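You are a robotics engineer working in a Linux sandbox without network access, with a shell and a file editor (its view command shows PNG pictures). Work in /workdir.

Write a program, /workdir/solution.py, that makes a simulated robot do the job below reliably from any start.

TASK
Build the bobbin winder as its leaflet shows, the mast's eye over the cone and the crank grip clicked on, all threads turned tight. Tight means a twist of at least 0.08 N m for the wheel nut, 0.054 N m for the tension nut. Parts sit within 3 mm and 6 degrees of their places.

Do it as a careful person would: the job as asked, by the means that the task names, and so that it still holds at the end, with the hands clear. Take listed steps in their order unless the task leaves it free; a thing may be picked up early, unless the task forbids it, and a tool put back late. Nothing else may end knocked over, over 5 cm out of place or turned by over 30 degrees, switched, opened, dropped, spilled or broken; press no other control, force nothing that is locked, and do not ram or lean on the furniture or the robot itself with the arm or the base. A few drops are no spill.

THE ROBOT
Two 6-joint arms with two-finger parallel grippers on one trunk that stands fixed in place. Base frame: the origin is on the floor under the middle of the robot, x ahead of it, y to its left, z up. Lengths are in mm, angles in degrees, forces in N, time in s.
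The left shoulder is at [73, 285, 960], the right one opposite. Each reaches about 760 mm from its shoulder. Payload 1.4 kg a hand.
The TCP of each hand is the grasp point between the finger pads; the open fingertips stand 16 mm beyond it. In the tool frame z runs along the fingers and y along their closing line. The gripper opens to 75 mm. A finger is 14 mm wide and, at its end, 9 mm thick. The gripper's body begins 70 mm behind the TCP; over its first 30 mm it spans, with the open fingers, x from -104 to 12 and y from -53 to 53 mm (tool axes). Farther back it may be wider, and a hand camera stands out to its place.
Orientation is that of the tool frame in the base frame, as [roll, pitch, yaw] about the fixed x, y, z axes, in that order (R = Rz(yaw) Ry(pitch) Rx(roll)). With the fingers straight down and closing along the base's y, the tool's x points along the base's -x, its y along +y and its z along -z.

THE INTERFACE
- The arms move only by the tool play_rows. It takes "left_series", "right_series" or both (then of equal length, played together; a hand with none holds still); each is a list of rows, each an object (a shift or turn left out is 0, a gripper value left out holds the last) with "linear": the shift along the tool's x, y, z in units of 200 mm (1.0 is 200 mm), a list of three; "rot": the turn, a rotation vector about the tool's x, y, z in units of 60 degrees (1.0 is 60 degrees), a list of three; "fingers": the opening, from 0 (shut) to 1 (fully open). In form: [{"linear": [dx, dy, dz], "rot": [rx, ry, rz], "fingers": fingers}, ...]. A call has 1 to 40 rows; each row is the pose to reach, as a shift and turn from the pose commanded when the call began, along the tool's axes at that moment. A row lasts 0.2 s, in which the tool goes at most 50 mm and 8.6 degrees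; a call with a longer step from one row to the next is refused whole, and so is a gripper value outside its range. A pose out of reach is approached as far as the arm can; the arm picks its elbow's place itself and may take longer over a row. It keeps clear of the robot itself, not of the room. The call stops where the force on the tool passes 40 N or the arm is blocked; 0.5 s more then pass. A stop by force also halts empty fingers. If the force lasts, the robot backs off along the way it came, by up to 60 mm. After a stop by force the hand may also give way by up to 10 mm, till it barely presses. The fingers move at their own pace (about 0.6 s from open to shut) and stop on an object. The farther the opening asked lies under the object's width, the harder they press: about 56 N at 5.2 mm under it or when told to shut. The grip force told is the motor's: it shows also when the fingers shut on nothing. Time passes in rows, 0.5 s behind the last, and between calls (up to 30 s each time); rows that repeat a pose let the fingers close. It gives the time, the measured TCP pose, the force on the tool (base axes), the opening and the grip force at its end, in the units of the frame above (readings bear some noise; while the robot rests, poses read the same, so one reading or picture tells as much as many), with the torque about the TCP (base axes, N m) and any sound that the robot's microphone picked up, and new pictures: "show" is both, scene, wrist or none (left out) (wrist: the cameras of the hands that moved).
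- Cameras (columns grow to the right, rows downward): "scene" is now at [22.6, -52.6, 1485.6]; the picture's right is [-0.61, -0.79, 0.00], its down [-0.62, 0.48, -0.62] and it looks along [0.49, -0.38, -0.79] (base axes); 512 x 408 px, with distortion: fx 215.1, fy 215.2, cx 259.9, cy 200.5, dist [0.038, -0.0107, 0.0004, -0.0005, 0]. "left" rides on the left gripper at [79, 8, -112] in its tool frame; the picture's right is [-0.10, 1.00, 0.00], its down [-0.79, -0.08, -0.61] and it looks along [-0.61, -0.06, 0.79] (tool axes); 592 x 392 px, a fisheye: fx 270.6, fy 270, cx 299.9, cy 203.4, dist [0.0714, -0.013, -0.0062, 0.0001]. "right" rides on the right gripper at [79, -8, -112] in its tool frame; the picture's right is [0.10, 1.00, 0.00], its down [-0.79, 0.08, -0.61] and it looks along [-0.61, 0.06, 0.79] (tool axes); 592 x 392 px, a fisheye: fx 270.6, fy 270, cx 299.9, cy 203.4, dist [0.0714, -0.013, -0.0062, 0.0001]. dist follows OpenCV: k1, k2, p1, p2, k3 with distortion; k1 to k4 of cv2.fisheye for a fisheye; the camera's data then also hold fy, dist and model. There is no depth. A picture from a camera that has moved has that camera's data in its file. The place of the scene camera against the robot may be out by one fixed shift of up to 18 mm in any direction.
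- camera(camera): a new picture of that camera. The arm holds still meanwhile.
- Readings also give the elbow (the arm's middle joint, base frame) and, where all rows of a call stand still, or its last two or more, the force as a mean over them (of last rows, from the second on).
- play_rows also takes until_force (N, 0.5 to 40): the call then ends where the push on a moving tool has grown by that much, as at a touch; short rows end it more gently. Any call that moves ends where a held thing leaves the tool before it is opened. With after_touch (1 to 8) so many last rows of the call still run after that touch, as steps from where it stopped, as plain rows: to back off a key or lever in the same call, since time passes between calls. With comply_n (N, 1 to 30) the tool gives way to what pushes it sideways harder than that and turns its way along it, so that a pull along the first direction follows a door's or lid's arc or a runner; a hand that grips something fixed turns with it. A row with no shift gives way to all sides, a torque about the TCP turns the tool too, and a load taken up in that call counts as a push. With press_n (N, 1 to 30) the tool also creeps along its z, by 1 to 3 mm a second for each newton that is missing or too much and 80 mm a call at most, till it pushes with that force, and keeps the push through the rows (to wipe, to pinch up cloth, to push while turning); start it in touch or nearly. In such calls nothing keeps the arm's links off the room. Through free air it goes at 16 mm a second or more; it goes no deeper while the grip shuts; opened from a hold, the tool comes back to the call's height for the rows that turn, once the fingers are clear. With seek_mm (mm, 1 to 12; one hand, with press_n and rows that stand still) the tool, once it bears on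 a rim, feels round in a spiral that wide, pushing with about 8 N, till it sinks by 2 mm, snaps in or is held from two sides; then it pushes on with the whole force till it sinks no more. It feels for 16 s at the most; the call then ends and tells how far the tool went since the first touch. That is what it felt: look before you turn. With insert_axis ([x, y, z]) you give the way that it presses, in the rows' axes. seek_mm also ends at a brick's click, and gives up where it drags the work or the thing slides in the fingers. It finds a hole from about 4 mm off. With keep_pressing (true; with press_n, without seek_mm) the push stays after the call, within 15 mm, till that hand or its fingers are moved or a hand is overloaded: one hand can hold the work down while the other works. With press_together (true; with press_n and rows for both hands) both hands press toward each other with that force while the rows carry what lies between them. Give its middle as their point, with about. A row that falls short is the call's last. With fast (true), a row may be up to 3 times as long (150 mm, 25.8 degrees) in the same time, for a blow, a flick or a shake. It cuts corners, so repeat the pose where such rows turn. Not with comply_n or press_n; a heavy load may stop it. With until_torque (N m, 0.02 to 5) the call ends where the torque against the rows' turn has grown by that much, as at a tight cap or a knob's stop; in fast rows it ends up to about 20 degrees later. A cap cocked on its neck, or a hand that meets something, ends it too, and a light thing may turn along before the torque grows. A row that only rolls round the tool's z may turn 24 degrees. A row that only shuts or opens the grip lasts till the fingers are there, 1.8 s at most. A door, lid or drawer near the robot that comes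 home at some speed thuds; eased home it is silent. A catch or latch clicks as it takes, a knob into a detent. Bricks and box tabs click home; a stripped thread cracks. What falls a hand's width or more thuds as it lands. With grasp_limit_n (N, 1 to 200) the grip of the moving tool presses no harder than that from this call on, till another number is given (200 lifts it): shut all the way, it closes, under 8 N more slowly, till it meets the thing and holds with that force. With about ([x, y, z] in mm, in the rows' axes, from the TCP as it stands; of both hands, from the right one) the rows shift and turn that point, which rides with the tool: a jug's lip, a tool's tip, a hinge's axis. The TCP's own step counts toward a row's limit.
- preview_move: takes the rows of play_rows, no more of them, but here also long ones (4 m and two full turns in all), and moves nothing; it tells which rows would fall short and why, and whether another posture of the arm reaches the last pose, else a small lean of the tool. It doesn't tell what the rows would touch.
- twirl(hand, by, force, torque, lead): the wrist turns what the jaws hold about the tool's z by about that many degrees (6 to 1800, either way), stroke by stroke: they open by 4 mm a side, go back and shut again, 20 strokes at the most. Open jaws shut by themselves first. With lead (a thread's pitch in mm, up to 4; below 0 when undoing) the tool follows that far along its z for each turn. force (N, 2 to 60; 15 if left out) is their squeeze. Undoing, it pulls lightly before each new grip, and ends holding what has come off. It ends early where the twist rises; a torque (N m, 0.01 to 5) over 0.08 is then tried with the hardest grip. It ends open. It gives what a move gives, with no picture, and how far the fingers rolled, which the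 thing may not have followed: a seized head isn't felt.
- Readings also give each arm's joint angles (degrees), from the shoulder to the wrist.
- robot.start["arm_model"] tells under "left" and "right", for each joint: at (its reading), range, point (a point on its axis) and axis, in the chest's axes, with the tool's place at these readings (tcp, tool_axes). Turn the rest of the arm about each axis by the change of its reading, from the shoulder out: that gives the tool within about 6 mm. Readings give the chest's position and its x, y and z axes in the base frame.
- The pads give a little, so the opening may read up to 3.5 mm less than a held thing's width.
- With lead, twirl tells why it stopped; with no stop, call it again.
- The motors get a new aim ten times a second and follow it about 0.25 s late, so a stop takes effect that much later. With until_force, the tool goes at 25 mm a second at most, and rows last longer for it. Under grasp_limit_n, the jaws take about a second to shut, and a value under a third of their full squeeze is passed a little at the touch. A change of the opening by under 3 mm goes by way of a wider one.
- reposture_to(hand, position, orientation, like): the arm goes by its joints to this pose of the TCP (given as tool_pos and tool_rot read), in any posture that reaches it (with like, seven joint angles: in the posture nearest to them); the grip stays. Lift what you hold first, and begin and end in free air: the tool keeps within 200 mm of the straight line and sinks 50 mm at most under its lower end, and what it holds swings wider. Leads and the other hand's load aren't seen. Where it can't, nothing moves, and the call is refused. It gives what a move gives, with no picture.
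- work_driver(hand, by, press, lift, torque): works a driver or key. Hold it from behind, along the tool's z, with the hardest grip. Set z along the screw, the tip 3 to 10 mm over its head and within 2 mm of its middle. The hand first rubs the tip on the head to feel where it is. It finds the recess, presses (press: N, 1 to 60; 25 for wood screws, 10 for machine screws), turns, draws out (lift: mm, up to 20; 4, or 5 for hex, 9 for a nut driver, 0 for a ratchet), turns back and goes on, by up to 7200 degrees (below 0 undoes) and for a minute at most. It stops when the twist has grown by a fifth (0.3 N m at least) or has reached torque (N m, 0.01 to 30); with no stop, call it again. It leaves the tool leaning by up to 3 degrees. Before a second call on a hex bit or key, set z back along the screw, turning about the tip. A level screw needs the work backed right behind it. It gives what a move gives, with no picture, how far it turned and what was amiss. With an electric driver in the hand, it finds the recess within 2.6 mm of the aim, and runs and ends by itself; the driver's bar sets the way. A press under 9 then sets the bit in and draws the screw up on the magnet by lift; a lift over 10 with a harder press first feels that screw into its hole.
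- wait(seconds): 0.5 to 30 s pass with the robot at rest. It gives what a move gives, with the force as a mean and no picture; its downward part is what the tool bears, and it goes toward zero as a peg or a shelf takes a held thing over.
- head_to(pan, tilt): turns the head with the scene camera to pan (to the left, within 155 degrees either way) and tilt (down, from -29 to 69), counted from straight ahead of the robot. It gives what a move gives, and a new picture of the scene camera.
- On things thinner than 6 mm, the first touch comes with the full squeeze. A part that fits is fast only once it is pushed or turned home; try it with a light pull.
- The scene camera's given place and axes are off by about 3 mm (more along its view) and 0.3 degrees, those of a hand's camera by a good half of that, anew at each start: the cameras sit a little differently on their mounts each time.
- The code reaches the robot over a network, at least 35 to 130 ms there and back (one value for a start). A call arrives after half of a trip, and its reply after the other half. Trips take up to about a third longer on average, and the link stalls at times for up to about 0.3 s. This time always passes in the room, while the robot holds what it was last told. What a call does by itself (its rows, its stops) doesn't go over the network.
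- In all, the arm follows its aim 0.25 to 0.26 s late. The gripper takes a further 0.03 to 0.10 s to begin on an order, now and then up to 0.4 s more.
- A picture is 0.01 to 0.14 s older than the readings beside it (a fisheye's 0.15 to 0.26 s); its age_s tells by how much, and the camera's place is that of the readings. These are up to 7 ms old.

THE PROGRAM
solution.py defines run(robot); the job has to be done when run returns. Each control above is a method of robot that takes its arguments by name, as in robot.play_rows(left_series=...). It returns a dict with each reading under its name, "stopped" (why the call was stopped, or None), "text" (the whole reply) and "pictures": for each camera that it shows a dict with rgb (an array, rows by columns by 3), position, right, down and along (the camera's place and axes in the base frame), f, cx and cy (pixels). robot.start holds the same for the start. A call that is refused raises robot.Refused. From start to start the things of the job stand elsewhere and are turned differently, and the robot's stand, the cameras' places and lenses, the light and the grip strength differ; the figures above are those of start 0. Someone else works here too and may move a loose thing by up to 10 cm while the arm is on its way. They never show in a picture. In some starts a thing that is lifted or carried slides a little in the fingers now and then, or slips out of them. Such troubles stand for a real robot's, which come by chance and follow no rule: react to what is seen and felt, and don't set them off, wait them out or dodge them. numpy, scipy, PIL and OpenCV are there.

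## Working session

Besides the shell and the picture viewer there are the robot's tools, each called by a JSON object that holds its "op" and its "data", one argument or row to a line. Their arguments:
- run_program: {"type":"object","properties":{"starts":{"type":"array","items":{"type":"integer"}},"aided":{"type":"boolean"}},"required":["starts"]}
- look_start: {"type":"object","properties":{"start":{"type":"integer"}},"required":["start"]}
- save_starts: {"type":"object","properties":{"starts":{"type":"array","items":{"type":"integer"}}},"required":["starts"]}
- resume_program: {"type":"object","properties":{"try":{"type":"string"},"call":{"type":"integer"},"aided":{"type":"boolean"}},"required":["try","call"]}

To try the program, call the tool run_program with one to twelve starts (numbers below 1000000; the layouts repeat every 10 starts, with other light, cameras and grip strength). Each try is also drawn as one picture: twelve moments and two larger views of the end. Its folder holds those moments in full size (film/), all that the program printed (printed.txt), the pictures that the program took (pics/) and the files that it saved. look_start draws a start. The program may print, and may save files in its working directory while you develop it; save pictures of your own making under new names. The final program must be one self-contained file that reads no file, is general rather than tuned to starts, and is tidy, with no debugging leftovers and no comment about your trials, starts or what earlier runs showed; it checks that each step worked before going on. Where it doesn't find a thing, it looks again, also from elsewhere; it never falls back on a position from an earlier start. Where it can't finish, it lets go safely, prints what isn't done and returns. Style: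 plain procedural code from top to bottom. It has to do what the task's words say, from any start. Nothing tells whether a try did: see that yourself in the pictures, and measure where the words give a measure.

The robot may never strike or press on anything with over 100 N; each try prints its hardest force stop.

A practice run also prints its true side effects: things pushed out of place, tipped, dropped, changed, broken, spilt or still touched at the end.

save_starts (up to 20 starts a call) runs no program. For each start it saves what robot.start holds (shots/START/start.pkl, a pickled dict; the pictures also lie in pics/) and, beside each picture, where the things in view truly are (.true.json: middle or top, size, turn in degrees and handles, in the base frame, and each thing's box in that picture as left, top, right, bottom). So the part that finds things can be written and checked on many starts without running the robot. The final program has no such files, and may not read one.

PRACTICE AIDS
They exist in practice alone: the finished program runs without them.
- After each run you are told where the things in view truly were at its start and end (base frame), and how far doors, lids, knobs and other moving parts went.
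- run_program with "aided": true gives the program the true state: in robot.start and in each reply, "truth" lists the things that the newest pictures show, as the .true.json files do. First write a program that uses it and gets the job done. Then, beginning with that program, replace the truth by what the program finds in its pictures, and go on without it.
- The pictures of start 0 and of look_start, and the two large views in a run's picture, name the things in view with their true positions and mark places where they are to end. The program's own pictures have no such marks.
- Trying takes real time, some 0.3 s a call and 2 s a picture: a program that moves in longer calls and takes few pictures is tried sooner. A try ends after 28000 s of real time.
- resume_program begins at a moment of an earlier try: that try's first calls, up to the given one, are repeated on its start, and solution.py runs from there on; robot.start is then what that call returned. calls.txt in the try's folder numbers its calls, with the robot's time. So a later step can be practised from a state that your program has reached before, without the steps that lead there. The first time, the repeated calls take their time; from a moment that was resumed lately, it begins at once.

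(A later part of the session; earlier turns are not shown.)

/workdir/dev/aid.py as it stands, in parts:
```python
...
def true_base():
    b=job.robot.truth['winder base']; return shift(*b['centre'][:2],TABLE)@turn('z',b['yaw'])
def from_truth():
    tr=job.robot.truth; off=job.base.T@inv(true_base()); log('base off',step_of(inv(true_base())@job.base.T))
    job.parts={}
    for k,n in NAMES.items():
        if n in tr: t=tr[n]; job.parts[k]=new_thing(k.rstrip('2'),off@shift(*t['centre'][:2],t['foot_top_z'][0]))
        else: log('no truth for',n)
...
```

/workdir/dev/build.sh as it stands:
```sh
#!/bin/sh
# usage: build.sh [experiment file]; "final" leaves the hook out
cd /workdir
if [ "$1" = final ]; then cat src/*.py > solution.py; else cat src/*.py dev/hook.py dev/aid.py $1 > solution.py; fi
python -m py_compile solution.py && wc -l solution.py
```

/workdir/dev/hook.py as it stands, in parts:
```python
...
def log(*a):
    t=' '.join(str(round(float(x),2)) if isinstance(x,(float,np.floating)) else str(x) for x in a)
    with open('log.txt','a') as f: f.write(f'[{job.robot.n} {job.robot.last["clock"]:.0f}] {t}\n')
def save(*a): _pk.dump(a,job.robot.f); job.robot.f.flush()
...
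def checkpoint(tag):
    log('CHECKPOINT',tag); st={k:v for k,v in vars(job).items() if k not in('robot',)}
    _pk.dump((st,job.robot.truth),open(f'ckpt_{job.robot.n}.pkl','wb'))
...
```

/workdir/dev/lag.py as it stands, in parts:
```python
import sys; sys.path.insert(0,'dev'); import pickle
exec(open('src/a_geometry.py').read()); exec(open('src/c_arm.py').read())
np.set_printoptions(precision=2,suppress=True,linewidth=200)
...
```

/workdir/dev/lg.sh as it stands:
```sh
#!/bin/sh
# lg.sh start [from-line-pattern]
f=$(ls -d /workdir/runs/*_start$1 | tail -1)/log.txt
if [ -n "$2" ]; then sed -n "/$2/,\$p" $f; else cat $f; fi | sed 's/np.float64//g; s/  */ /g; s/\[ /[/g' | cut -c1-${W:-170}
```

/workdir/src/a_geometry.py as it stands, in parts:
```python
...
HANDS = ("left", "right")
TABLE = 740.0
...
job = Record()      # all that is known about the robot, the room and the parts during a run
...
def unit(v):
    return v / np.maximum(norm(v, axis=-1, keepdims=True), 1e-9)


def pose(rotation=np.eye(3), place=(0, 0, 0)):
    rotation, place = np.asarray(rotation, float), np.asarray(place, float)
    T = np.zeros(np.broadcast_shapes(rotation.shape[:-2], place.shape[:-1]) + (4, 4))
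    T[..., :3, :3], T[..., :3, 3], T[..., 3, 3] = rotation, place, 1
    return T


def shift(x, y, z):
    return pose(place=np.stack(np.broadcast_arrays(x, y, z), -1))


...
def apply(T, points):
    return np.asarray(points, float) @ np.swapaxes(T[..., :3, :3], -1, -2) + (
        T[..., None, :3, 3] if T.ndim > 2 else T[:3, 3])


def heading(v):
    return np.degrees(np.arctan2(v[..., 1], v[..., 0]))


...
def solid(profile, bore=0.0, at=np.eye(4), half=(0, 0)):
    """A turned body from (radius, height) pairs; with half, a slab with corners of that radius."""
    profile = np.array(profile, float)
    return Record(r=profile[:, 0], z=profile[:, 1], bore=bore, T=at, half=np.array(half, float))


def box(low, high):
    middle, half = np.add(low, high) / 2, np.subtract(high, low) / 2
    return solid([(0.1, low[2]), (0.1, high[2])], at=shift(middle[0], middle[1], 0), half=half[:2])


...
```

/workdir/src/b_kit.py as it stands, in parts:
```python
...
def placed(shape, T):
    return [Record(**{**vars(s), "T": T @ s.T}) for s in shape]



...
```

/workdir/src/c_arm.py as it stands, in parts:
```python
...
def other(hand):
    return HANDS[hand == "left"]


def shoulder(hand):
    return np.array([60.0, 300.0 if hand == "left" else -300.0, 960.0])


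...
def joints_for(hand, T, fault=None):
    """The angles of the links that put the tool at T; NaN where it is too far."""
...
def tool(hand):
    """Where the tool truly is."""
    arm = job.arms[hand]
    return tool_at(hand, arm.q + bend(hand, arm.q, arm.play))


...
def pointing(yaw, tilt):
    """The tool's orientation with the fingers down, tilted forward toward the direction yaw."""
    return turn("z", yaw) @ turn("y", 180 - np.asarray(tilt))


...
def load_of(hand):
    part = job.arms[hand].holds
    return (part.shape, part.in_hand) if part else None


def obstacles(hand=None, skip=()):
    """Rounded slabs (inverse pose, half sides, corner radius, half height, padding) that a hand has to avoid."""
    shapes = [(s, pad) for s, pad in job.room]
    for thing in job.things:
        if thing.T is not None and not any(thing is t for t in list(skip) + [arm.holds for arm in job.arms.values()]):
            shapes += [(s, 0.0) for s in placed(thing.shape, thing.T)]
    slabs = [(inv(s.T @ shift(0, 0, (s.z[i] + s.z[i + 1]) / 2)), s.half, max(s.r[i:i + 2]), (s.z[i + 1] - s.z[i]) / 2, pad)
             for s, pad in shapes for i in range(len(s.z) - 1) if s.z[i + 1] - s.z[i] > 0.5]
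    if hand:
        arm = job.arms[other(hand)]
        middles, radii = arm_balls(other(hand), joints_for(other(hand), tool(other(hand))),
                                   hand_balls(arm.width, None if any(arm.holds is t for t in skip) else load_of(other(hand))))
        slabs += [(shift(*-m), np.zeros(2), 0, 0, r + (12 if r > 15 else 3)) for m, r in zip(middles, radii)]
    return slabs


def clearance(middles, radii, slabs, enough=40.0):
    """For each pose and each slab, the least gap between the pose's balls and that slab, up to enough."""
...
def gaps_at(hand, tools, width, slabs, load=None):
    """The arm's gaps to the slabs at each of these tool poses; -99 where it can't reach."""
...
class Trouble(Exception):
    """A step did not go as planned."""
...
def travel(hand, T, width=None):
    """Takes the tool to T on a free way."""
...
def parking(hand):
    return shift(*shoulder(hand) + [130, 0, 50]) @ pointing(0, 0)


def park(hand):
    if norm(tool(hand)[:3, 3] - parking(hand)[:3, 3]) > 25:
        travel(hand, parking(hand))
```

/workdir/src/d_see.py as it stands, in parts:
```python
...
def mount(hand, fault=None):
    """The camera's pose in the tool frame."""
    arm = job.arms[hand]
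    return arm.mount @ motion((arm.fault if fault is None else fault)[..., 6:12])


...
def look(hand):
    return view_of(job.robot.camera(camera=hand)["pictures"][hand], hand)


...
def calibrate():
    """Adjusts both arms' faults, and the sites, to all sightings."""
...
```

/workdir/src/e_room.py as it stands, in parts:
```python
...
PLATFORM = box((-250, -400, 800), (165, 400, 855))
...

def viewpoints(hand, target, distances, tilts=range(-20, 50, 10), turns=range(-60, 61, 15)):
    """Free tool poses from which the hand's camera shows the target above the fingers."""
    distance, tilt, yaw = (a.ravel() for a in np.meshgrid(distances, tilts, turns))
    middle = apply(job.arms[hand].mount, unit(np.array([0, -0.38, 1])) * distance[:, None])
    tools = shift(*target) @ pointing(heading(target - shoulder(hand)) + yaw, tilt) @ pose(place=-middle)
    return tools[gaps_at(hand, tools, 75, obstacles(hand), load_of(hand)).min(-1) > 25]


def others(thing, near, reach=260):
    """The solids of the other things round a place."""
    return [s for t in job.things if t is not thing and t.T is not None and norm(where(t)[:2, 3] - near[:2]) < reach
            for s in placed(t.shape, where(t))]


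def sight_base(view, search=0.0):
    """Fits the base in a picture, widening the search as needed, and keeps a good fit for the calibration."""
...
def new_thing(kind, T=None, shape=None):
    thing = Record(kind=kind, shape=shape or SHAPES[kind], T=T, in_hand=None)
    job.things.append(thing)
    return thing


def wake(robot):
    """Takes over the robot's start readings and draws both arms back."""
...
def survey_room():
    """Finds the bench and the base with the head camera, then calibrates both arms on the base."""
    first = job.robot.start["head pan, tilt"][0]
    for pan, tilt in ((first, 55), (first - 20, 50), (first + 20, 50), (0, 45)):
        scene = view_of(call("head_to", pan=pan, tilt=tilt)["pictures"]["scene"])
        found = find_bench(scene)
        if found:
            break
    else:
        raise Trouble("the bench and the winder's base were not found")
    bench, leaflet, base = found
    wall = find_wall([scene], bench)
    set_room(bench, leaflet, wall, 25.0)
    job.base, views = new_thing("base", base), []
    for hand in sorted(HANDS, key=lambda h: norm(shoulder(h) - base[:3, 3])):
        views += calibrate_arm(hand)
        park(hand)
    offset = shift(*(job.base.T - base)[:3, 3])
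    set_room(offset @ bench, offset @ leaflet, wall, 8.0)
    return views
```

```bash
cd /workdir && python - <<'E'
import re
p='src/e_room.py'; s=open(p).read()
old=s[s.index('def viewpoints('):s.index('def others(')]
new='''def sight_gaps(eyes, target, slabs):
    """How narrowly the line from each eye to the target passes the obstacles."""
    share = np.linspace(0.1, 0.88, 20)[:, None]
    return clearance(eyes[..., None, :] + share * (target - eyes[..., None, :]), np.zeros(20), slabs, 15.0).min(-1)


def viewpoints(hand, target, distances, skip=()):
    """Free tool poses from which the hand's camera shows the target above the fingers."""
    distance, tilt, yaw = (a.ravel() for a in np.meshgrid(distances, range(-30, 50, 10), range(-60, 61, 15)))
    middle = apply(job.arms[hand].mount, unit(np.array([0, -0.38, 1])) * distance[:, None])
    tools = shift(*target) @ pointing(heading(target - shoulder(hand)) + yaw, tilt) @ pose(place=-middle)
    tools = tools[gaps_at(hand, tools, 75, obstacles(hand), load_of(hand)).min(-1) > 25]
    return tools[sight_gaps((tools @ mount(hand))[:, :3, 3], target, slabs_of([(PLATFORM, 10.0)])) > 0] if len(tools) else tools


def rate_views(hand, target, distance, before=(), skip=()):
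    """Viewpoints and their costs: best from this distance, steeply, and not as in the pictures before."""
    tools = viewpoints(hand, target, distance * np.array([1, 1.2, 1.5, 1.9]))
    if not len(tools):
        return tools, np.zeros(0)
    eyes = (tools @ mount(hand))[:, :3, 3]
    away = unit(eyes - target)
    cost = norm(eyes - target, axis=1) / distance + 1.2 * (1 - away[:, 2]) + (joints_for(hand, tools)[:, 5] / 130) ** 2
    cost += np.maximum(10 - sight_gaps(eyes, target, obstacles(skip=skip, room=False)), 0) / 8
    for view in before:
        cost += np.maximum(0.7 - norm(away - unit(view.T[:3, 3] - target), axis=1), 0) * 2
    return tools, cost


def look_at(target, distance, hands=HANDS, before=(), skip=()):
    """A picture of the target from the hand that sees it best."""
    options = [(c + 0.15 * is_parked(hand), hand, T) for hand in hands for T, c in zip(*rate_views(hand, target, distance, before, skip))]
    if not options:
        raise Trouble("no hand can look at that place")
    _, hand, T = min(options, key=lambda option: option[0])
    park(other(hand))
    travel(hand, T, None if job.arms[hand].holds else 75)
    return look(hand)


def scan_bench():
    """Pictures that cover the bench between the leaflet, the wall and the other kit."""
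    targets = [apply(job.bench, (x, y, 10)) for y, xs in zip(np.linspace(30, 110 - job.wall, 3), [(-130, -320), (-320, -130), (-70, -300)])
               for x in xs]
    return [look_at(target, 270) for target in targets]


'''
s=s.replace(old,new)
s=s.replace('''    job.base, views = new_thing("base", base), []
''','''    job.base, views = new_thing("base", base), []
    job.room.append((placed([box((-430, -wall, 0), (0, 150, 80))], bench)[0], 0.0))
''')
s=s.replace('''        park(hand)
    offset =''','''        park(hand)
    views += scan_bench()
    offset =''')
open(p,'w').write(s)
p='src/c_arm.py'; s=open(p).read()
old=s[s.index('def obstacles('):s.index('    if hand:\n        arm = job.arms[other(hand)]')]
new='''def slabs_of(solids):
    """Rounded slabs (inverse pose, half sides, corner radius, half height, padding) that fill these padded solids."""
    return [(inv(s.T @ shift(0, 0, (s.z[i] + s.z[i + 1]) / 2)), s.half, max(s.r[i:i + 2]), (s.z[i + 1] - s.z[i]) / 2, pad)
            for s, pad in solids for i in range(len(s.z) - 1) if s.z[i + 1] - s.z[i] > 0.5]


def obstacles(hand=None, skip=(), room=True):
    """The slabs of the room, the things that aren't held or skipped and, given a hand, the other arm."""
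    solids = list(job.room) if room else []
    for thing in job.things:
        if thing.T is not None and not any(thing is t for t in list(skip) + [arm.holds for arm in job.arms.values()]):
            solids += [(s, 0.0) for s in placed(thing.shape, thing.T)]
    slabs = slabs_of(solids)
'''
s=s.replace(old,new)
s=s.replace('''def park(hand):
    if norm(tool(hand)[:3, 3] - parking(hand)[:3, 3]) > 25:
''','''def is_parked(hand):
    return norm(tool(hand)[:3, 3] - parking(hand)[:3, 3]) < 25


def park(hand):
    if not is_parked(hand):
''')
open(p,'w').write(s)
E
cat > dev/exp6.py <<'E'

def main(robot):
    wake(robot); views=survey_room()
    for v in views[-6:]: sight_base(v,20)
    calibrate(); save('scan',[v.n for v in views],job.bench,job.leaflet,job.wall,job.base.T,{h:a.fault for h,a in job.arms.items()})
    for h in HANDS: log(h,job.arms[h].fault,sum(s.hand==h and s.site is not None for s in job.sightings))
    from_truth(); off=job.base.T@inv(true_base()); m=robot.truth['thread mast']; c=apply(off,m['centre'])
    job.room.append((solid([(95,0),(95,50)],at=shift(*c[:2],TABLE)),0)); checkpoint('survey')
    todo=[(k,p.T[:3,3]+[0,0,p.shape[0].z[-1]/2],190+(k=='cone')*40+(k=='rod')*40,[p]) for k,p in job.parts.items()]+[('mast',c,240,[])]
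    todo.sort(key=lambda t:-(inv(job.bench)@np.r_[t[1],1])[1])
    for k,c,d,skip in todo:
        before=[]
        for i in range(3 if k=='mast' else 2):
            try: v=look_at(c,d,before=before,skip=skip)
            except Trouble as e: log(k,e); continue
            before.append(v); save('close',k,v.n)
    save('truth',robot.truth,off)
E
dev/build.sh dev/exp6.py
```

```text
1255 solution.py
```

{"op": "run_program", "data": {
  "starts": [30,31,32,33,34,35,36,37,38,39],
  "aided": true
}}

```text
start 30: the program ran to its end; ended at 227 s after 106 calls; force stops 0; side effects: none; picture: runs/014_start30/film.png
truly, at the start (base frame, mm): winder base middle [572.0, -241.0, 772.0], turned -82.0 degrees; thrust washer middle [402.0, -104.0, 755.0], turned -80.0 degrees; drive wheel middle [468.0, -608.0, 753.0], turned 116.0 degrees; winder spindle middle [496.0, -476.0, 758.0], turned 66.0 degrees; rubber tyre middle [407.0, -299.0, 744.0], turned -126.0 degrees; plastic bobbin middle [342.0, -234.0, 746.0], turned -16.0 degrees; tension disc middle [412.0, -163.0, 755.0], turned -80.0 degrees; tension disc middle [422.0, -222.0, 755.0], turned -80.0 degrees; tension spring middle [383.0, -387.0, 748.0], turned 47.0 degrees; cone rod middle [589.0, -444.0, 788.0], turned -81.0 degrees; cone seat middle [356.0, -513.0, 754.0], turned 75.0 degrees; winding cone middle [280.0, -401.0, 788.0], turned 39.0 degrees; thread mast middle [524.0, -548.0, 748.0], turned 77.0 degrees; wheel nut middle [424.0, -436.0, 745.0], turned 25.0 degrees; crank grip middle [459.0, -349.0, 757.0], turned 119.0 degrees; tension nut middle [296.0, -256.0, 745.0], turned -93.0 degrees
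truly, at the end (base frame, mm): winder base middle [572.0, -241.0, 772.0], turned -82.0 degrees; thrust washer middle [402.0, -104.0, 755.0], turned -80.0 degrees; drive wheel middle [468.0, -608.0, 753.0], turned 116.0 degrees; winder spindle middle [496.0, -476.0, 758.0], turned 66.0 degrees; rubber tyre middle [407.0, -299.0, 744.0], turned -126.0 degrees; plastic bobbin middle [342.0, -234.0, 746.0], turned -16.0 degrees; tension disc middle [412.0, -163.0, 755.0], turned -80.0 degrees; tension disc middle [422.0, -222.0, 755.0], turned -80.0 degrees; cone seat middle [356.0, -513.0, 754.0], turned 75.0 degrees; winding cone middle [280.0, -401.0, 788.0], turned 39.0 degrees; thread mast middle [524.0, -548.0, 748.0], turned 77.0 degrees; wheel nut middle [424.0, -436.0, 745.0], turned 25.0 degrees; crank grip middle [459.0, -349.0, 757.0], turned 119.0 degrees; tension nut middle [296.0, -256.0, 745.0], turned -93.0 degrees; rod block middle [593.0, -468.0, 751.0], turned -81.0 degrees; rivet post middle [340.0, 150.0, 752.0], turned -90.0 degrees

start 31: the program ran to its end; ended at 239 s after 116 calls; force stops 0; side effects: none; picture: runs/014_start31/film.png
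truly, at the start (base frame, mm): winder base middle [465.0, 166.0, 772.0], turned -33.0 degrees; thrust washer middle [266.0, 175.0, 755.0], turned -42.0 degrees; drive wheel middle [453.0, -85.0, 753.0], turned 125.0 degrees; winder spindle middle [250.0, 81.0, 758.0], turned 180.0 degrees; rubber tyre middle [396.0, 36.0, 744.0], turned -114.0 degrees; plastic bobbin middle [206.0, 208.0, 746.0], turned 58.0 degrees; tension disc middle [311.0, 135.0, 755.0], turned -42.0 degrees; tension disc middle [355.0, 94.0, 755.0], turned -42.0 degrees; tension spring middle [320.0, -62.0, 748.0], turned -120.0 degrees; cone rod middle [642.0, -20.0, 788.0], turned -44.0 degrees; cone seat middle [618.0, -129.0, 754.0], turned 120.0 degrees; winding cone middle [496.0, -254.0, 788.0], turned 149.0 degrees; thread mast middle [513.0, -150.0, 765.0], turned 40.0 degrees; wheel nut middle [368.0, -47.0, 745.0], turned 169.0 degrees; crank grip middle [211.0, 11.0, 757.0], turned -85.0 degrees; tension nut middle [292.0, -10.0, 745.0], turned 162.0 degrees
truly, at the end (base frame, mm): winder base middle [430.0, 94.0, 772.0], turned 2.0 degrees; thrust washer middle [251.0, 118.0, 748.0], turned -63.0 degrees; drive wheel middle [453.0, -85.0, 753.0], turned 125.0 degrees; winder spindle middle [217.0, 53.0, 758.0], turned 163.0 degrees; rubber tyre middle [396.0, 18.0, 744.0], turned -112.0 degrees; plastic bobbin middle [206.0, 208.0, 746.0], turned 58.0 degrees; tension disc middle [277.0, 64.0, 748.0], turned -74.0 degrees; tension disc middle [339.0, 17.0, 742.0], turned -42.0 degrees; cone rod middle [642.0, -20.0, 788.0], turned -44.0 degrees; cone seat middle [618.0, -129.0, 754.0], turned 120.0 degrees; winding cone middle [496.0, -254.0, 788.0], turned 149.0 degrees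; thread mast middle [513.0, -150.0, 765.0], turned 40.0 degrees; wheel nut middle [368.0, -47.0, 745.0], turned 169.0 degrees; crank grip middle [211.0, 11.0, 757.0], turned -85.0 degrees; tension nut middle [263.0, -29.0, 745.0], turned 139.0 degrees; rod block middle [660.0, -37.0, 751.0], turned -44.0 degrees

start 32: the program ran to its end; ended at 231 s after 108 calls; force stops 0; side effects: none; picture: runs/014_start32/film.png
truly, at the start (base frame, mm): winder base middle [544.0, 168.0, 772.0], turned 141.0 degrees; thrust washer middle [368.0, 122.0, 755.0], turned -43.0 degrees; drive wheel middle [632.0, -73.0, 753.0], turned -133.0 degrees; winder spindle middle [456.0, -102.0, 758.0], turned -34.0 degrees; rubber tyre middle [388.0, -8.0, 744.0], turned -118.0 degrees; plastic bobbin middle [293.0, 42.0, 746.0], turned 127.0 degrees; tension disc middle [411.0, 81.0, 755.0], turned -43.0 degrees; tension disc middle [455.0, 39.0, 755.0], turned -43.0 degrees; tension spring middle [475.0, 104.0, 748.0], turned 170.0 degrees; cone rod middle [690.0, 64.0, 788.0], turned -41.0 degrees; cone seat middle [540.0, -34.0, 754.0], turned 119.0 degrees; winding cone middle [526.0, -196.0, 788.0], turned 33.0 degrees; thread mast middle [692.0, -200.0, 748.0], turned 101.0 degrees; wheel nut middle [445.0, -36.0, 745.0], turned -64.0 degrees; crank grip middle [335.0, 221.0, 757.0], turned 14.0 degrees; tension nut middle [658.0, -183.0, 745.0], turned -73.0 degrees
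truly, at the end (base frame, mm): winder base middle [544.0, 168.0, 772.0], turned 141.0 degrees; thrust washer middle [368.0, 122.0, 755.0], turned -43.0 degrees; drive wheel middle [632.0, -73.0, 753.0], turned -133.0 degrees; winder spindle middle [456.0, -102.0, 758.0], turned -34.0 degrees; rubber tyre middle [388.0, -8.0, 744.0], turned -118.0 degrees; plastic bobbin middle [293.0, 42.0, 746.0], turned 127.0 degrees; tension disc middle [411.0, 81.0, 755.0], turned -43.0 degrees; tension disc middle [455.0, 39.0, 755.0], turned -43.0 degrees; tension spring middle [475.0, 104.0, 748.0], turned 170.0 degrees; cone rod middle [690.0, 64.0, 788.0], turned -41.0 degrees; cone seat middle [540.0, -34.0, 754.0], turned 119.0 degrees; winding cone middle [526.0, -196.0, 788.0], turned 33.0 degrees; thread mast middle [692.0, -200.0, 748.0], turned 101.0 degrees; wheel nut middle [445.0, -36.0, 745.0], turned -64.0 degrees; crank grip middle [335.0, 221.0, 757.0], turned 14.0 degrees; tension nut middle [658.0, -183.0, 745.0], turned -73.0 degrees

start 33: the program ran to its end; ended at 225 s after 106 calls; force stops 0; side effects: none; picture: runs/014_start33/film.png
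truly, at the start (base frame, mm): winder base middle [487.0, -197.0, 772.0], turned -90.0 degrees; thrust washer middle [340.0, -14.0, 755.0], turned -81.0 degrees; drive wheel middle [343.0, -314.0, 753.0], turned -98.0 degrees; winder spindle middle [208.0, -16.0, 758.0], turned 98.0 degrees; rubber tyre middle [215.0, -149.0, 744.0], turned 131.0 degrees; plastic bobbin middle [262.0, -315.0, 746.0], turned 50.0 degrees; tension disc middle [349.0, -73.0, 755.0], turned -81.0 degrees; tension disc middle [358.0, -133.0, 755.0], turned -81.0 degrees; tension spring middle [247.0, -240.0, 748.0], turned 157.0 degrees; cone rod middle [490.0, -403.0, 788.0], turned -89.0 degrees; cone seat middle [313.0, -211.0, 754.0], turned 174.0 degrees; winding cone middle [288.0, -473.0, 788.0], turned 137.0 degrees; thread mast middle [428.0, -465.0, 748.0], turned -136.0 degrees; wheel nut middle [352.0, 73.0, 745.0], turned -74.0 degrees; crank grip middle [474.0, -4.0, 757.0], turned 34.0 degrees; tension nut middle [213.0, -345.0, 745.0], turned 145.0 degrees
truly, at the end (base frame, mm): winder base middle [487.0, -197.0, 772.0], turned -90.0 degrees; thrust washer middle [340.0, -14.0, 755.0], turned -81.0 degrees; drive wheel middle [343.0, -314.0, 753.0], turned -98.0 degrees; winder spindle middle [208.0, -16.0, 758.0], turned 98.0 degrees; rubber tyre middle [215.0, -149.0, 744.0], turned 131.0 degrees; plastic bobbin middle [262.0, -315.0, 746.0], turned 50.0 degrees; tension disc middle [349.0, -73.0, 755.0], turned -81.0 degrees; tension disc middle [358.0, -133.0, 755.0], turned -81.0 degrees; cone rod middle [490.0, -403.0, 788.0], turned -89.0 degrees; cone seat middle [313.0, -211.0, 754.0], turned 174.0 degrees; winding cone middle [288.0, -473.0, 788.0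], turned 137.0 degrees; thread mast middle [428.0, -465.0, 748.0], turned -136.0 degrees; wheel nut middle [352.0, 73.0, 745.0], turned -74.0 degrees; crank grip middle [474.0, -4.0, 757.0], turned 34.0 degrees; tension nut middle [213.0, -345.0, 745.0], turned 145.0 degrees; rivet post middle [240.0, 250.0, 752.0], turned -90.0 degrees

start 34: the program ran to its end; ended at 232 s after 110 calls; force stops 0; side effects: none; picture: runs/014_start34/film.png
truly, at the start (base frame, mm): winder base middle [552.0, 203.0, 772.0], turned -48.0 degrees; thrust washer middle [338.0, 206.0, 755.0], turned -45.0 degrees; drive wheel middle [575.0, -41.0, 753.0], turned 77.0 degrees; winder spindle middle [356.0, 59.0, 758.0], turned -127.0 degrees; rubber tyre middle [393.0, 295.0, 744.0], turned -150.0 degrees; plastic bobbin middle [313.0, 82.0, 746.0], turned 162.0 degrees; tension disc middle [380.0, 163.0, 755.0], turned -45.0 degrees; tension disc middle [423.0, 121.0, 755.0], turned -45.0 degrees; tension spring middle [551.0, -161.0, 748.0], turned -141.0 degrees; cone rod middle [681.0, 81.0, 788.0], turned -39.0 degrees; cone seat middle [497.0, 51.0, 754.0], turned 132.0 degrees; winding cone middle [619.0, -138.0, 788.0], turned 131.0 degrees; thread mast middle [664.0, -70.0, 749.0], turned 81.0 degrees; wheel nut middle [258.0, 188.0, 745.0], turned 70.0 degrees; crank grip middle [430.0, 194.0, 757.0], turned -174.0 degrees; tension nut middle [663.0, 16.0, 745.0], turned -163.0 degrees
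truly, at the end (base frame, mm): winder base middle [552.0, 203.0, 772.0], turned -48.0 degrees; thrust washer middle [338.0, 206.0, 755.0], turned -45.0 degrees; drive wheel middle [575.0, -41.0, 753.0], turned 77.0 degrees; winder spindle middle [356.0, 59.0, 758.0], turned -127.0 degrees; rubber tyre middle [393.0, 295.0, 744.0], turned -150.0 degrees; plastic bobbin middle [313.0, 82.0, 746.0], turned 162.0 degrees; tension disc middle [380.0, 163.0, 755.0], turned -45.0 degrees; tension disc middle [423.0, 121.0, 755.0], turned -45.0 degrees; tension spring middle [551.0, -161.0, 748.0], turned -141.0 degrees; cone rod middle [681.0, 81.0, 788.0], turned -39.0 degrees; cone seat middle [497.0, 51.0, 754.0], turned 132.0 degrees; winding cone middle [619.0, -138.0, 788.0], turned 131.0 degrees; thread mast middle [664.0, -70.0, 749.0], turned 81.0 degrees; wheel nut middle [258.0, 188.0, 745.0], turned 70.0 degrees; crank grip middle [430.0, 194.0, 757.0], turned -174.0 degrees; tension nut middle [663.0, 16.0, 745.0], turned -163.0 degrees

start 35: the program ran to its end; ended at 136 s after 61 calls; force stops 0; side effects: none; picture: runs/014_start35/film.png
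truly, at the start (base frame, mm): winder base middle [486.0, 178.0, 772.0], turned -45.0 degrees; thrust washer middle [280.0, 213.0, 755.0], turned -74.0 degrees; drive wheel middle [529.0, -59.0, 753.0], turned -41.0 degrees; winder spindle middle [549.0, 242.0, 758.0], turned -138.0 degrees; rubber tyre middle [686.0, -59.0, 744.0], turned -55.0 degrees; plastic bobbin middle [629.0, -114.0, 746.0], turned 37.0 degrees; tension disc middle [297.0, 156.0, 755.0], turned -74.0 degrees; tension disc middle [314.0, 98.0, 755.0], turned -74.0 degrees; tension spring middle [470.0, 10.0, 748.0], turned -104.0 degrees; cone rod middle [652.0, 85.0, 788.0], turned -30.0 degrees; cone seat middle [257.0, 35.0, 754.0], turned 23.0 degrees; winding cone middle [518.0, -224.0, 788.0], turned -180.0 degrees; thread mast middle [716.0, 6.0, 759.0], turned -5.0 degrees; wheel nut middle [377.0, 33.0, 745.0], turned 78.0 degrees; crank grip middle [333.0, -16.0, 757.0], turned -59.0 degrees; tension nut middle [506.0, 44.0, 745.0], turned -64.0 degrees
truly, at the end (base frame, mm): winder base middle [486.0, 178.0, 772.0], turned -45.0 degrees; thrust washer middle [280.0, 213.0, 755.0], turned -74.0 degrees; drive wheel middle [529.0, -59.0, 753.0], turned -41.0 degrees; winder spindle middle [549.0, 242.0, 758.0], turned -138.0 degrees; rubber tyre middle [686.0, -59.0, 744.0], turned -55.0 degrees; plastic bobbin middle [629.0, -114.0, 746.0], turned 37.0 degrees; tension disc middle [297.0, 156.0, 755.0], turned -74.0 degrees; tension disc middle [314.0, 98.0, 755.0], turned -74.0 degrees; tension spring middle [470.0, 10.0, 748.0], turned -104.0 degrees; cone rod middle [652.0, 85.0, 788.0], turned -30.0 degrees; cone seat middle [257.0, 35.0, 754.0], turned 23.0 degrees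; winding cone middle [518.0, -224.0, 788.0], turned -180.0 degrees; thread mast middle [716.0, 6.0, 759.0], turned -5.0 degrees; wheel nut middle [377.0, 33.0, 745.0], turned 78.0 degrees; crank grip middle [333.0, -16.0, 757.0], turned -59.0 degrees; tension nut middle [506.0, 44.0, 745.0], turned -64.0 degrees
  r = _umath_linalg.det(a, signature=signature)
alg/_linalg.py", line 1862, in svd
    u, s, vh = gufunc(a, signature=signature)
               ~~~~~~^^^^^^^^^^^^^^^^^^^^^^^^
    raise LinAlgError("SVD did not converge")
numpy.linalg.LinAlgError: SVD did not converge

start 36: the program ran to its end; ended at 204 s after 94 calls; force stops 0; side effects: none; picture: runs/014_start36/film.png
truly, at the start (base frame, mm): winder base middle [432.0, 217.0, 772.0], turned -50.0 degrees; thrust washer middle [252.0, 123.0, 755.0], turned -81.0 degrees; drive wheel middle [531.0, -44.0, 753.0], turned 117.0 degrees; winder spindle middle [371.0, -124.0, 758.0], turned -7.0 degrees; rubber tyre middle [249.0, 266.0, 744.0], turned -25.0 degrees; plastic bobbin middle [344.0, -71.0, 746.0], turned 146.0 degrees; tension disc middle [262.0, 64.0, 755.0], turned -81.0 degrees; tension disc middle [271.0, 5.0, 755.0], turned -81.0 degrees; tension spring middle [433.0, -165.0, 748.0], turned 29.0 degrees; cone rod middle [584.0, 90.0, 788.0], turned -46.0 degrees; cone seat middle [701.0, -28.0, 754.0], turned -160.0 degrees; winding cone middle [534.0, -212.0, 788.0], turned 8.0 degrees; thread mast middle [680.0, -105.0, 750.0], turned -49.0 degrees; wheel nut middle [438.0, 75.0, 745.0], turned -21.0 degrees; crank grip middle [366.0, 145.0, 757.0], turned 0.0 degrees; tension nut middle [411.0, -38.0, 745.0], turned -139.0 degrees
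truly, at the end (base frame, mm): winder base middle [432.0, 217.0, 772.0], turned -50.0 degrees; thrust washer middle [252.0, 123.0, 755.0], turned -81.0 degrees; drive wheel middle [531.0, -44.0, 753.0], turned 117.0 degrees; winder spindle middle [371.0, -124.0, 758.0], turned -7.0 degrees; rubber tyre middle [249.0, 266.0, 744.0], turned -25.0 degrees; plastic bobbin middle [370.0, -53.0, 746.0], turned 154.0 degrees; tension disc middle [261.0, 64.0, 755.0], turned -81.0 degrees; tension disc middle [272.0, 6.0, 755.0], turned -81.0 degrees; tension spring middle [433.0, -165.0, 748.0], turned 29.0 degrees; cone rod middle [585.0, 83.0, 788.0], turned -47.0 degrees; cone seat middle [701.0, -28.0, 754.0], turned -160.0 degrees; winding cone middle [534.0, -212.0, 788.0], turned 8.0 degrees; thread mast middle [680.0, -105.0, 750.0], turned -49.0 degrees; wheel nut middle [433.0, 61.0, 745.0], turned -43.0 degrees; crank grip middle [366.0, 145.0, 757.0], turned 0.0 degrees; tension nut middle [403.0, -43.0, 745.0], turned -136.0 degrees
           ~~~~~~~~~^^^^^^^^^^^^^^^^^^^^^^^^
  File "solution.py", line 354, in find_path
    if free(start, goal):
       ~~~~^^^^^^^^^^^^^
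  File "solution.py", line 350, in free
    middles, _ = arm_balls(hand, np.linspace(a, b, int(abs(b - a).max() / 1.5) + 2), balls)
                                                   ~~~^^^^^^^^^^^^^^^^^^^^^^^^
ValueError: cannot convert float NaN to integer

start 37: the program ran to its end; ended at 214 s after 105 calls; force stops 0; side effects: none; picture: runs/014_start37/film.png
truly, at the start (base frame, mm): winder base middle [522.0, -210.0, 772.0], turned 72.0 degrees; thrust washer middle [390.0, -170.0, 755.0], turned -90.0 degrees; drive wheel middle [421.0, -620.0, 753.0], turned -175.0 degrees; winder spindle middle [270.0, -196.0, 758.0], turned 98.0 degrees; rubber tyre middle [356.0, -527.0, 744.0], turned -84.0 degrees; plastic bobbin middle [364.0, -92.0, 746.0], turned 90.0 degrees; tension disc middle [390.0, -230.0, 755.0], turned -90.0 degrees; tension disc middle [390.0, -290.0, 755.0], turned -90.0 degrees; tension spring middle [507.0, -611.0, 748.0], turned 75.0 degrees; cone rod middle [577.0, -500.0, 788.0], turned -94.0 degrees; cone seat middle [365.0, -367.0, 754.0], turned -65.0 degrees; winding cone middle [504.0, -404.0, 788.0], turned -48.0 degrees; thread mast middle [366.0, -508.0, 748.0], turned -156.0 degrees; wheel nut middle [318.0, -102.0, 745.0], turned -124.0 degrees; crank grip middle [329.0, -197.0, 757.0], turned 177.0 degrees; tension nut middle [440.0, -412.0, 745.0], turned 163.0 degrees
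truly, at the end (base frame, mm): winder base middle [522.0, -210.0, 772.0], turned 72.0 degrees; thrust washer middle [390.0, -170.0, 755.0], turned -90.0 degrees; drive wheel middle [421.0, -620.0, 753.0], turned -175.0 degrees; winder spindle middle [270.0, -196.0, 758.0], turned 98.0 degrees; rubber tyre middle [356.0, -527.0, 744.0], turned -84.0 degrees; plastic bobbin middle [364.0, -92.0, 746.0], turned 90.0 degrees; tension disc middle [390.0, -230.0, 755.0], turned -90.0 degrees; tension disc middle [390.0, -290.0, 755.0], turned -90.0 degrees; tension spring middle [507.0, -611.0, 748.0], turned 75.0 degrees; cone rod middle [577.0, -500.0, 788.0], turned -94.0 degrees; cone seat middle [365.0, -367.0, 754.0], turned -65.0 degrees; winding cone middle [504.0, -404.0, 788.0], turned -48.0 degrees; thread mast middle [366.0, -508.0, 748.0], turned -156.0 degrees; wheel nut middle [318.0, -102.0, 745.0], turned -124.0 degrees; crank grip middle [329.0, -197.0, 757.0], turned 177.0 degrees; tension nut middle [440.0, -412.0, 745.0], turned 163.0 degrees

start 38: the program ran to its end; ended at 116 s after 46 calls; force stops 0; side effects: none; picture: runs/014_start38/film.png
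truly, at the start (base frame, mm): winder base middle [523.0, 51.0, 772.0], turned -35.0 degrees; thrust washer middle [325.0, 85.0, 755.0], turned -45.0 degrees; drive wheel middle [540.0, -182.0, 753.0], turned -48.0 degrees; winder spindle middle [264.0, 121.0, 758.0], turned 173.0 degrees; rubber tyre middle [302.0, -31.0, 744.0], turned 124.0 degrees; plastic bobbin middle [523.0, -289.0, 746.0], turned -155.0 degrees; tension disc middle [368.0, 42.0, 755.0], turned -45.0 degrees; tension disc middle [410.0, 0.0, 755.0], turned -45.0 degrees; tension spring middle [347.0, -106.0, 748.0], turned -52.0 degrees; cone seat middle [426.0, 216.0, 754.0], turned 157.0 degrees; winding cone middle [583.0, -265.0, 788.0], turned -67.0 degrees; thread mast middle [655.0, -100.0, 764.0], turned 22.0 degrees; wheel nut middle [393.0, -123.0, 745.0], turned -121.0 degrees; crank grip middle [472.0, -73.0, 757.0], turned 88.0 degrees; tension nut middle [291.0, 176.0, 745.0], turned 112.0 degrees; strap ring middle [272.0, 265.0, 755.0], turned -45.0 degrees
truly, at the end (base frame, mm): winder base middle [523.0, 51.0, 772.0], turned -35.0 degrees; thrust washer middle [325.0, 85.0, 755.0], turned -45.0 degrees; drive wheel middle [540.0, -182.0, 753.0], turned -48.0 degrees; winder spindle middle [264.0, 121.0, 758.0], turned 173.0 degrees; rubber tyre middle [302.0, -31.0, 744.0], turned 124.0 degrees; plastic bobbin middle [523.0, -289.0, 746.0], turned -155.0 degrees; tension disc middle [368.0, 42.0, 755.0], turned -45.0 degrees; tension disc middle [410.0, 0.0, 755.0], turned -45.0 degrees; tension spring middle [347.0, -106.0, 748.0], turned -52.0 degrees; cone rod middle [696.0, -54.0, 788.0], turned -59.0 degrees; cone seat middle [426.0, 216.0, 754.0], turned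 157.0 degrees; winding cone middle [583.0, -265.0, 788.0], turned -67.0 degrees; thread mast middle [655.0, -100.0, 764.0], turned 22.0 degrees; wheel nut middle [393.0, -123.0, 745.0], turned -121.0 degrees; crank grip middle [472.0, -73.0, 757.0], turned 88.0 degrees; tension nut middle [291.0, 176.0, 745.0], turned 112.0 degrees
  r = _umath_linalg.det(a, signature=signature)
alg/_linalg.py", line 1862, in svd
    u, s, vh = gufunc(a, signature=signature)
               ~~~~~~^^^^^^^^^^^^^^^^^^^^^^^^
    raise LinAlgError("SVD did not converge")
numpy.linalg.LinAlgError: SVD did not converge

start 39: the program ran to its end; ended at 215 s after 106 calls; force stops 0; side effects: none; picture: runs/014_start39/film.png
truly, at the start (base frame, mm): winder base middle [563.0, 168.0, 772.0], turned 135.0 degrees; thrust washer middle [337.0, 119.0, 755.0], turned -36.0 degrees; drive wheel middle [642.0, -180.0, 753.0], turned -144.0 degrees; winder spindle middle [519.0, 50.0, 758.0], turned -122.0 degrees; rubber tyre middle [389.0, 216.0, 744.0], turned -160.0 degrees; plastic bobbin middle [544.0, -93.0, 746.0], turned -173.0 degrees; tension disc middle [385.0, 83.0, 755.0], turned -36.0 degrees; tension disc middle [434.0, 48.0, 755.0], turned -36.0 degrees; cone rod middle [663.0, 25.0, 789.0], turned -50.0 degrees; cone seat middle [487.0, -10.0, 754.0], turned 117.0 degrees; winding cone middle [489.0, -120.0, 788.0], turned 81.0 degrees; thread mast middle [734.0, -23.0, 765.0], turned 39.0 degrees; wheel nut middle [424.0, 150.0, 745.0], turned -14.0 degrees; crank grip middle [274.0, 219.0, 757.0], turned -55.0 degrees; tension nut middle [325.0, 12.0, 745.0], turned -144.0 degrees; ring saddle middle [233.0, 297.0, 757.0], turned -45.0 degrees
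truly, at the end (base frame, mm): winder base middle [563.0, 168.0, 772.0], turned 135.0 degrees; thrust washer middle [337.0, 119.0, 755.0], turned -36.0 degrees; drive wheel middle [642.0, -180.0, 753.0], turned -144.0 degrees; winder spindle middle [519.0, 50.0, 758.0], turned -122.0 degrees; rubber tyre middle [389.0, 216.0, 744.0], turned -160.0 degrees; plastic bobbin middle [544.0, -93.0, 746.0], turned -173.0 degrees; tension disc middle [385.0, 83.0, 755.0], turned -36.0 degrees; tension disc middle [434.0, 48.0, 755.0], turned -36.0 degrees; tension spring middle [612.0, -29.0, 748.0], turned -113.0 degrees; cone rod middle [663.0, 25.0, 789.0], turned -50.0 degrees; cone seat middle [487.0, -10.0, 754.0], turned 117.0 degrees; winding cone middle [489.0, -120.0, 788.0], turned 81.0 degrees; thread mast middle [734.0, -23.0, 765.0], turned 39.0 degrees; wheel nut middle [424.0, 150.0, 745.0], turned -14.0 degrees; crank grip middle [274.0, 219.0, 757.0], turned -55.0 degrees; tension nut middle [325.0, 12.0, 745.0], turned -144.0 degrees
           ~~~~~~~~~^^^^^^^^^^^^^^^^^^^^^^^^
  File "solution.py", line 354, in find_path
    if free(start, goal):
       ~~~~^^^^^^^^^^^^^
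  File "solution.py", line 350, in free
    middles, _ = arm_balls(hand, np.linspace(a, b, int(abs(b - a).max() / 1.5) + 2), balls)
                                                   ~~~^^^^^^^^^^^^^^^^^^^^^^^^
ValueError: cannot convert float NaN to integer
```

```bash
cd /workdir; for s in 30 31 32 33 34 35 36 37 38 39; do echo == $s; W=150 dev/lg.sh $s | grep -v -e '^ *File' -e '^ *[~^]' -e '^ ' | grep -v -e CHECK -e '^$' | head -7; done; W=120 dev/lg.sh 35 | grep -A1 solution.py | head -20
```

```text
== 30
[44 106] left [0.12 -1.08 2.22 -2.54 1.98 1.16 -0.11 0.19 0.3 0.89 0.29 2.28 -0.89 1.9 ] 3
[44 106] right [-1.38 -0.99 1.23 -0.59 -2.14 0.7 -0.11 0.04 -0.13 -0.97 0.74 0.28 -0.08 -0.74] 9
[44 106] base off [0. 0. -1.68 20.6 -1.54 0. ]
[106 226] END cpu 54.13
== 31
[44 106] left [0.03 -0.61 0.97 -4.65 -2.81 -1.46 -0.35 0.01 0.26 1.88 0.76 2.14 0.24 -1.14] 6
[44 106] right [-0.89 -1.67 0.97 -1.94 -0.93 -3.86 -0.11 0.14 -0.24 -1.15 0.31 1.18 -0.29 -0.27] 10
[44 106] base off [0. 0. -1.31 17.38 2.55 0. ]
[116 238] END cpu 53.91
== 32
[44 102] left [-0.63 -1.55 1.33 -0.62 1.38 2.39 -0.02 -0.05 0.15 0.78 -0.07 2.72 -0.06 -0.19] 10
[44 102] right [-0.43 -2.09 1.86 0.5 0.19 -4.11 0.1 -0.06 0.01 0.58 0.08 -0.55 -0.4 -0.21] 8
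[44 102] base off [0. 0. -0.41 -0.57 1.46 0. ]
[108 231] END cpu 51.48
== 33
[44 105] left [0.53 -0.57 0.96 0.81 -0.35 -0.47 -0.03 0.08 0.25 0.04 -0.55 -0.39 0.28 -1.15] 7
[44 105] right [0.75 -0.88 1.32 -1.01 -0.77 1.97 -0.26 0.2 -0.06 -0.29 1.3 2.27 0.06 -0.91] 8
[44 105] base off [0. 0. 0.48 -1.67 -0.45 0. ]
[106 225] END cpu 53.49
== 34
[44 105] left [1.27 -1.05 1.33 -0.53 0.43 1.12 0.01 -0. 0.04 -0.36 0.45 1.15 0.06 -0.71] 9
[44 105] right [1.12 -0.95 1.16 -3.11 0.38 -0.51 0.1 -0.12 -0.26 0.3 0.54 -0.08 0.11 -0.83] 7
[44 105] base off [0. 0. 1.63 -7.75 8.32 0. ]
[110 232] END cpu 49.07
== 35
[49 110] left [1.69 -0.92 0.73 -0.01 0.92 3.43 0.11 0.05 0.12 1.38 -0.67 -0.29 0.18 -0.44] 9
[49 110] right [2.3 -1.88 1.31 -5.32 -1.42 -2.24 0.02 -0.07 -0.16 -0.7 0.41 -1.61 -0.13 -0.27] 7
[49 110] base off [0. 0. 1.98 -7.69 12.55 0. ]
[61 136] Traceback (most recent call last):
numpy.linalg.LinAlgError: SVD did not converge
[61 136] END cpu 39.62
== 36
[48 109] left [0.74 -0.56 1.35 -1.47 -2.14 1.52 -0.07 -0.06 0.03 -1.05 0.05 2.17 0.26 -1.17] 7
[48 109] right [-0.83 -1.02 1.69 -0.41 1.38 -1.87 -0.05 0.16 0.02 0.67 1.5 -0.97 -0.7 -1.37] 11
[48 109] base off [0. 0. 0.14 2.73 -0.12 0. ]
[94 204] Traceback (most recent call last):
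ValueError: cannot convert float NaN to integer
[94 204] END cpu 49.82
== 37
[43 99] left [0.48 -1.07 1.96 -0.04 0.57 -1.05 -0.1 0.13 0.15 -0.82 1.62 0.75 0.17 -1.11] 6
[43 99] right [1.76 -1.33 0.96 -1.02 -2.47 -0.45 -0.43 0.15 -0.19 2.07 0.11 -2.29 0.04 -0.3 ] 11
[43 99] base off [0. 0. 0.89 5.92 1.37 0. ]
[105 214] END cpu 51.88
== 38
[45 102] left [0.46 -1.35 1.25 -1.71 -0.41 1.1 0.14 0.11 0.25 -0.53 -0.56 -0.95 -0.08 -0.44] 9
[45 102] right [0.05 -0.92 0.78 -1.42 0.02 -0.9 0.03 0.35 -0.17 0.43 0.94 -3.14 -0.28 -0.76] 8
[45 102] base off [0. 0. -0.15 4.44 5.02 0. ]
[46 116] Traceback (most recent call last):
numpy.linalg.LinAlgError: SVD did not converge
[46 116] END cpu 39.21
== 39
[44 100] left [0.74 -1.69 1.65 -1.71 -2.01 -1.62 -0.29 0.23 0.22 -0.57 1.73 1.33 -0.09 -0.35] 9
[44 100] right [0.18 -1.32 1.53 -2.66 1.34 0.16 -0.33 0.1 0.11 -0.29 1.54 -2.26 -0.33 -0.74] 7
[44 100] base off [0. 0. 0.02 -3.01 -1.91 0. ]
[106 214] Traceback (most recent call last):
ValueError: cannot convert float NaN to integer
[106 214] END cpu 49.27
 File "solution.py", line 1216, in run
 try: (globals().get('main') or _run)(p)
--
 File "solution.py", line 1252, in main
 try: v=look_at(c,d,before=before,skip=skip)
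--
 File "solution.py", line 952, in look_at
 park(other(hand))
--
 File "solution.py", line 506, in park
 travel(hand, parking(hand))
--
 File "solution.py", line 487, in travel
 follow(hand, np.vstack(rows), width)
--
 File "solution.py", line 426, in follow
 reply = play(hand, [*aims, aims[-1]], width)
 File "solution.py", line 401, in play
 step = step_of(inv(last) @ T)
 File "solution.py", line 56, in step_of
```

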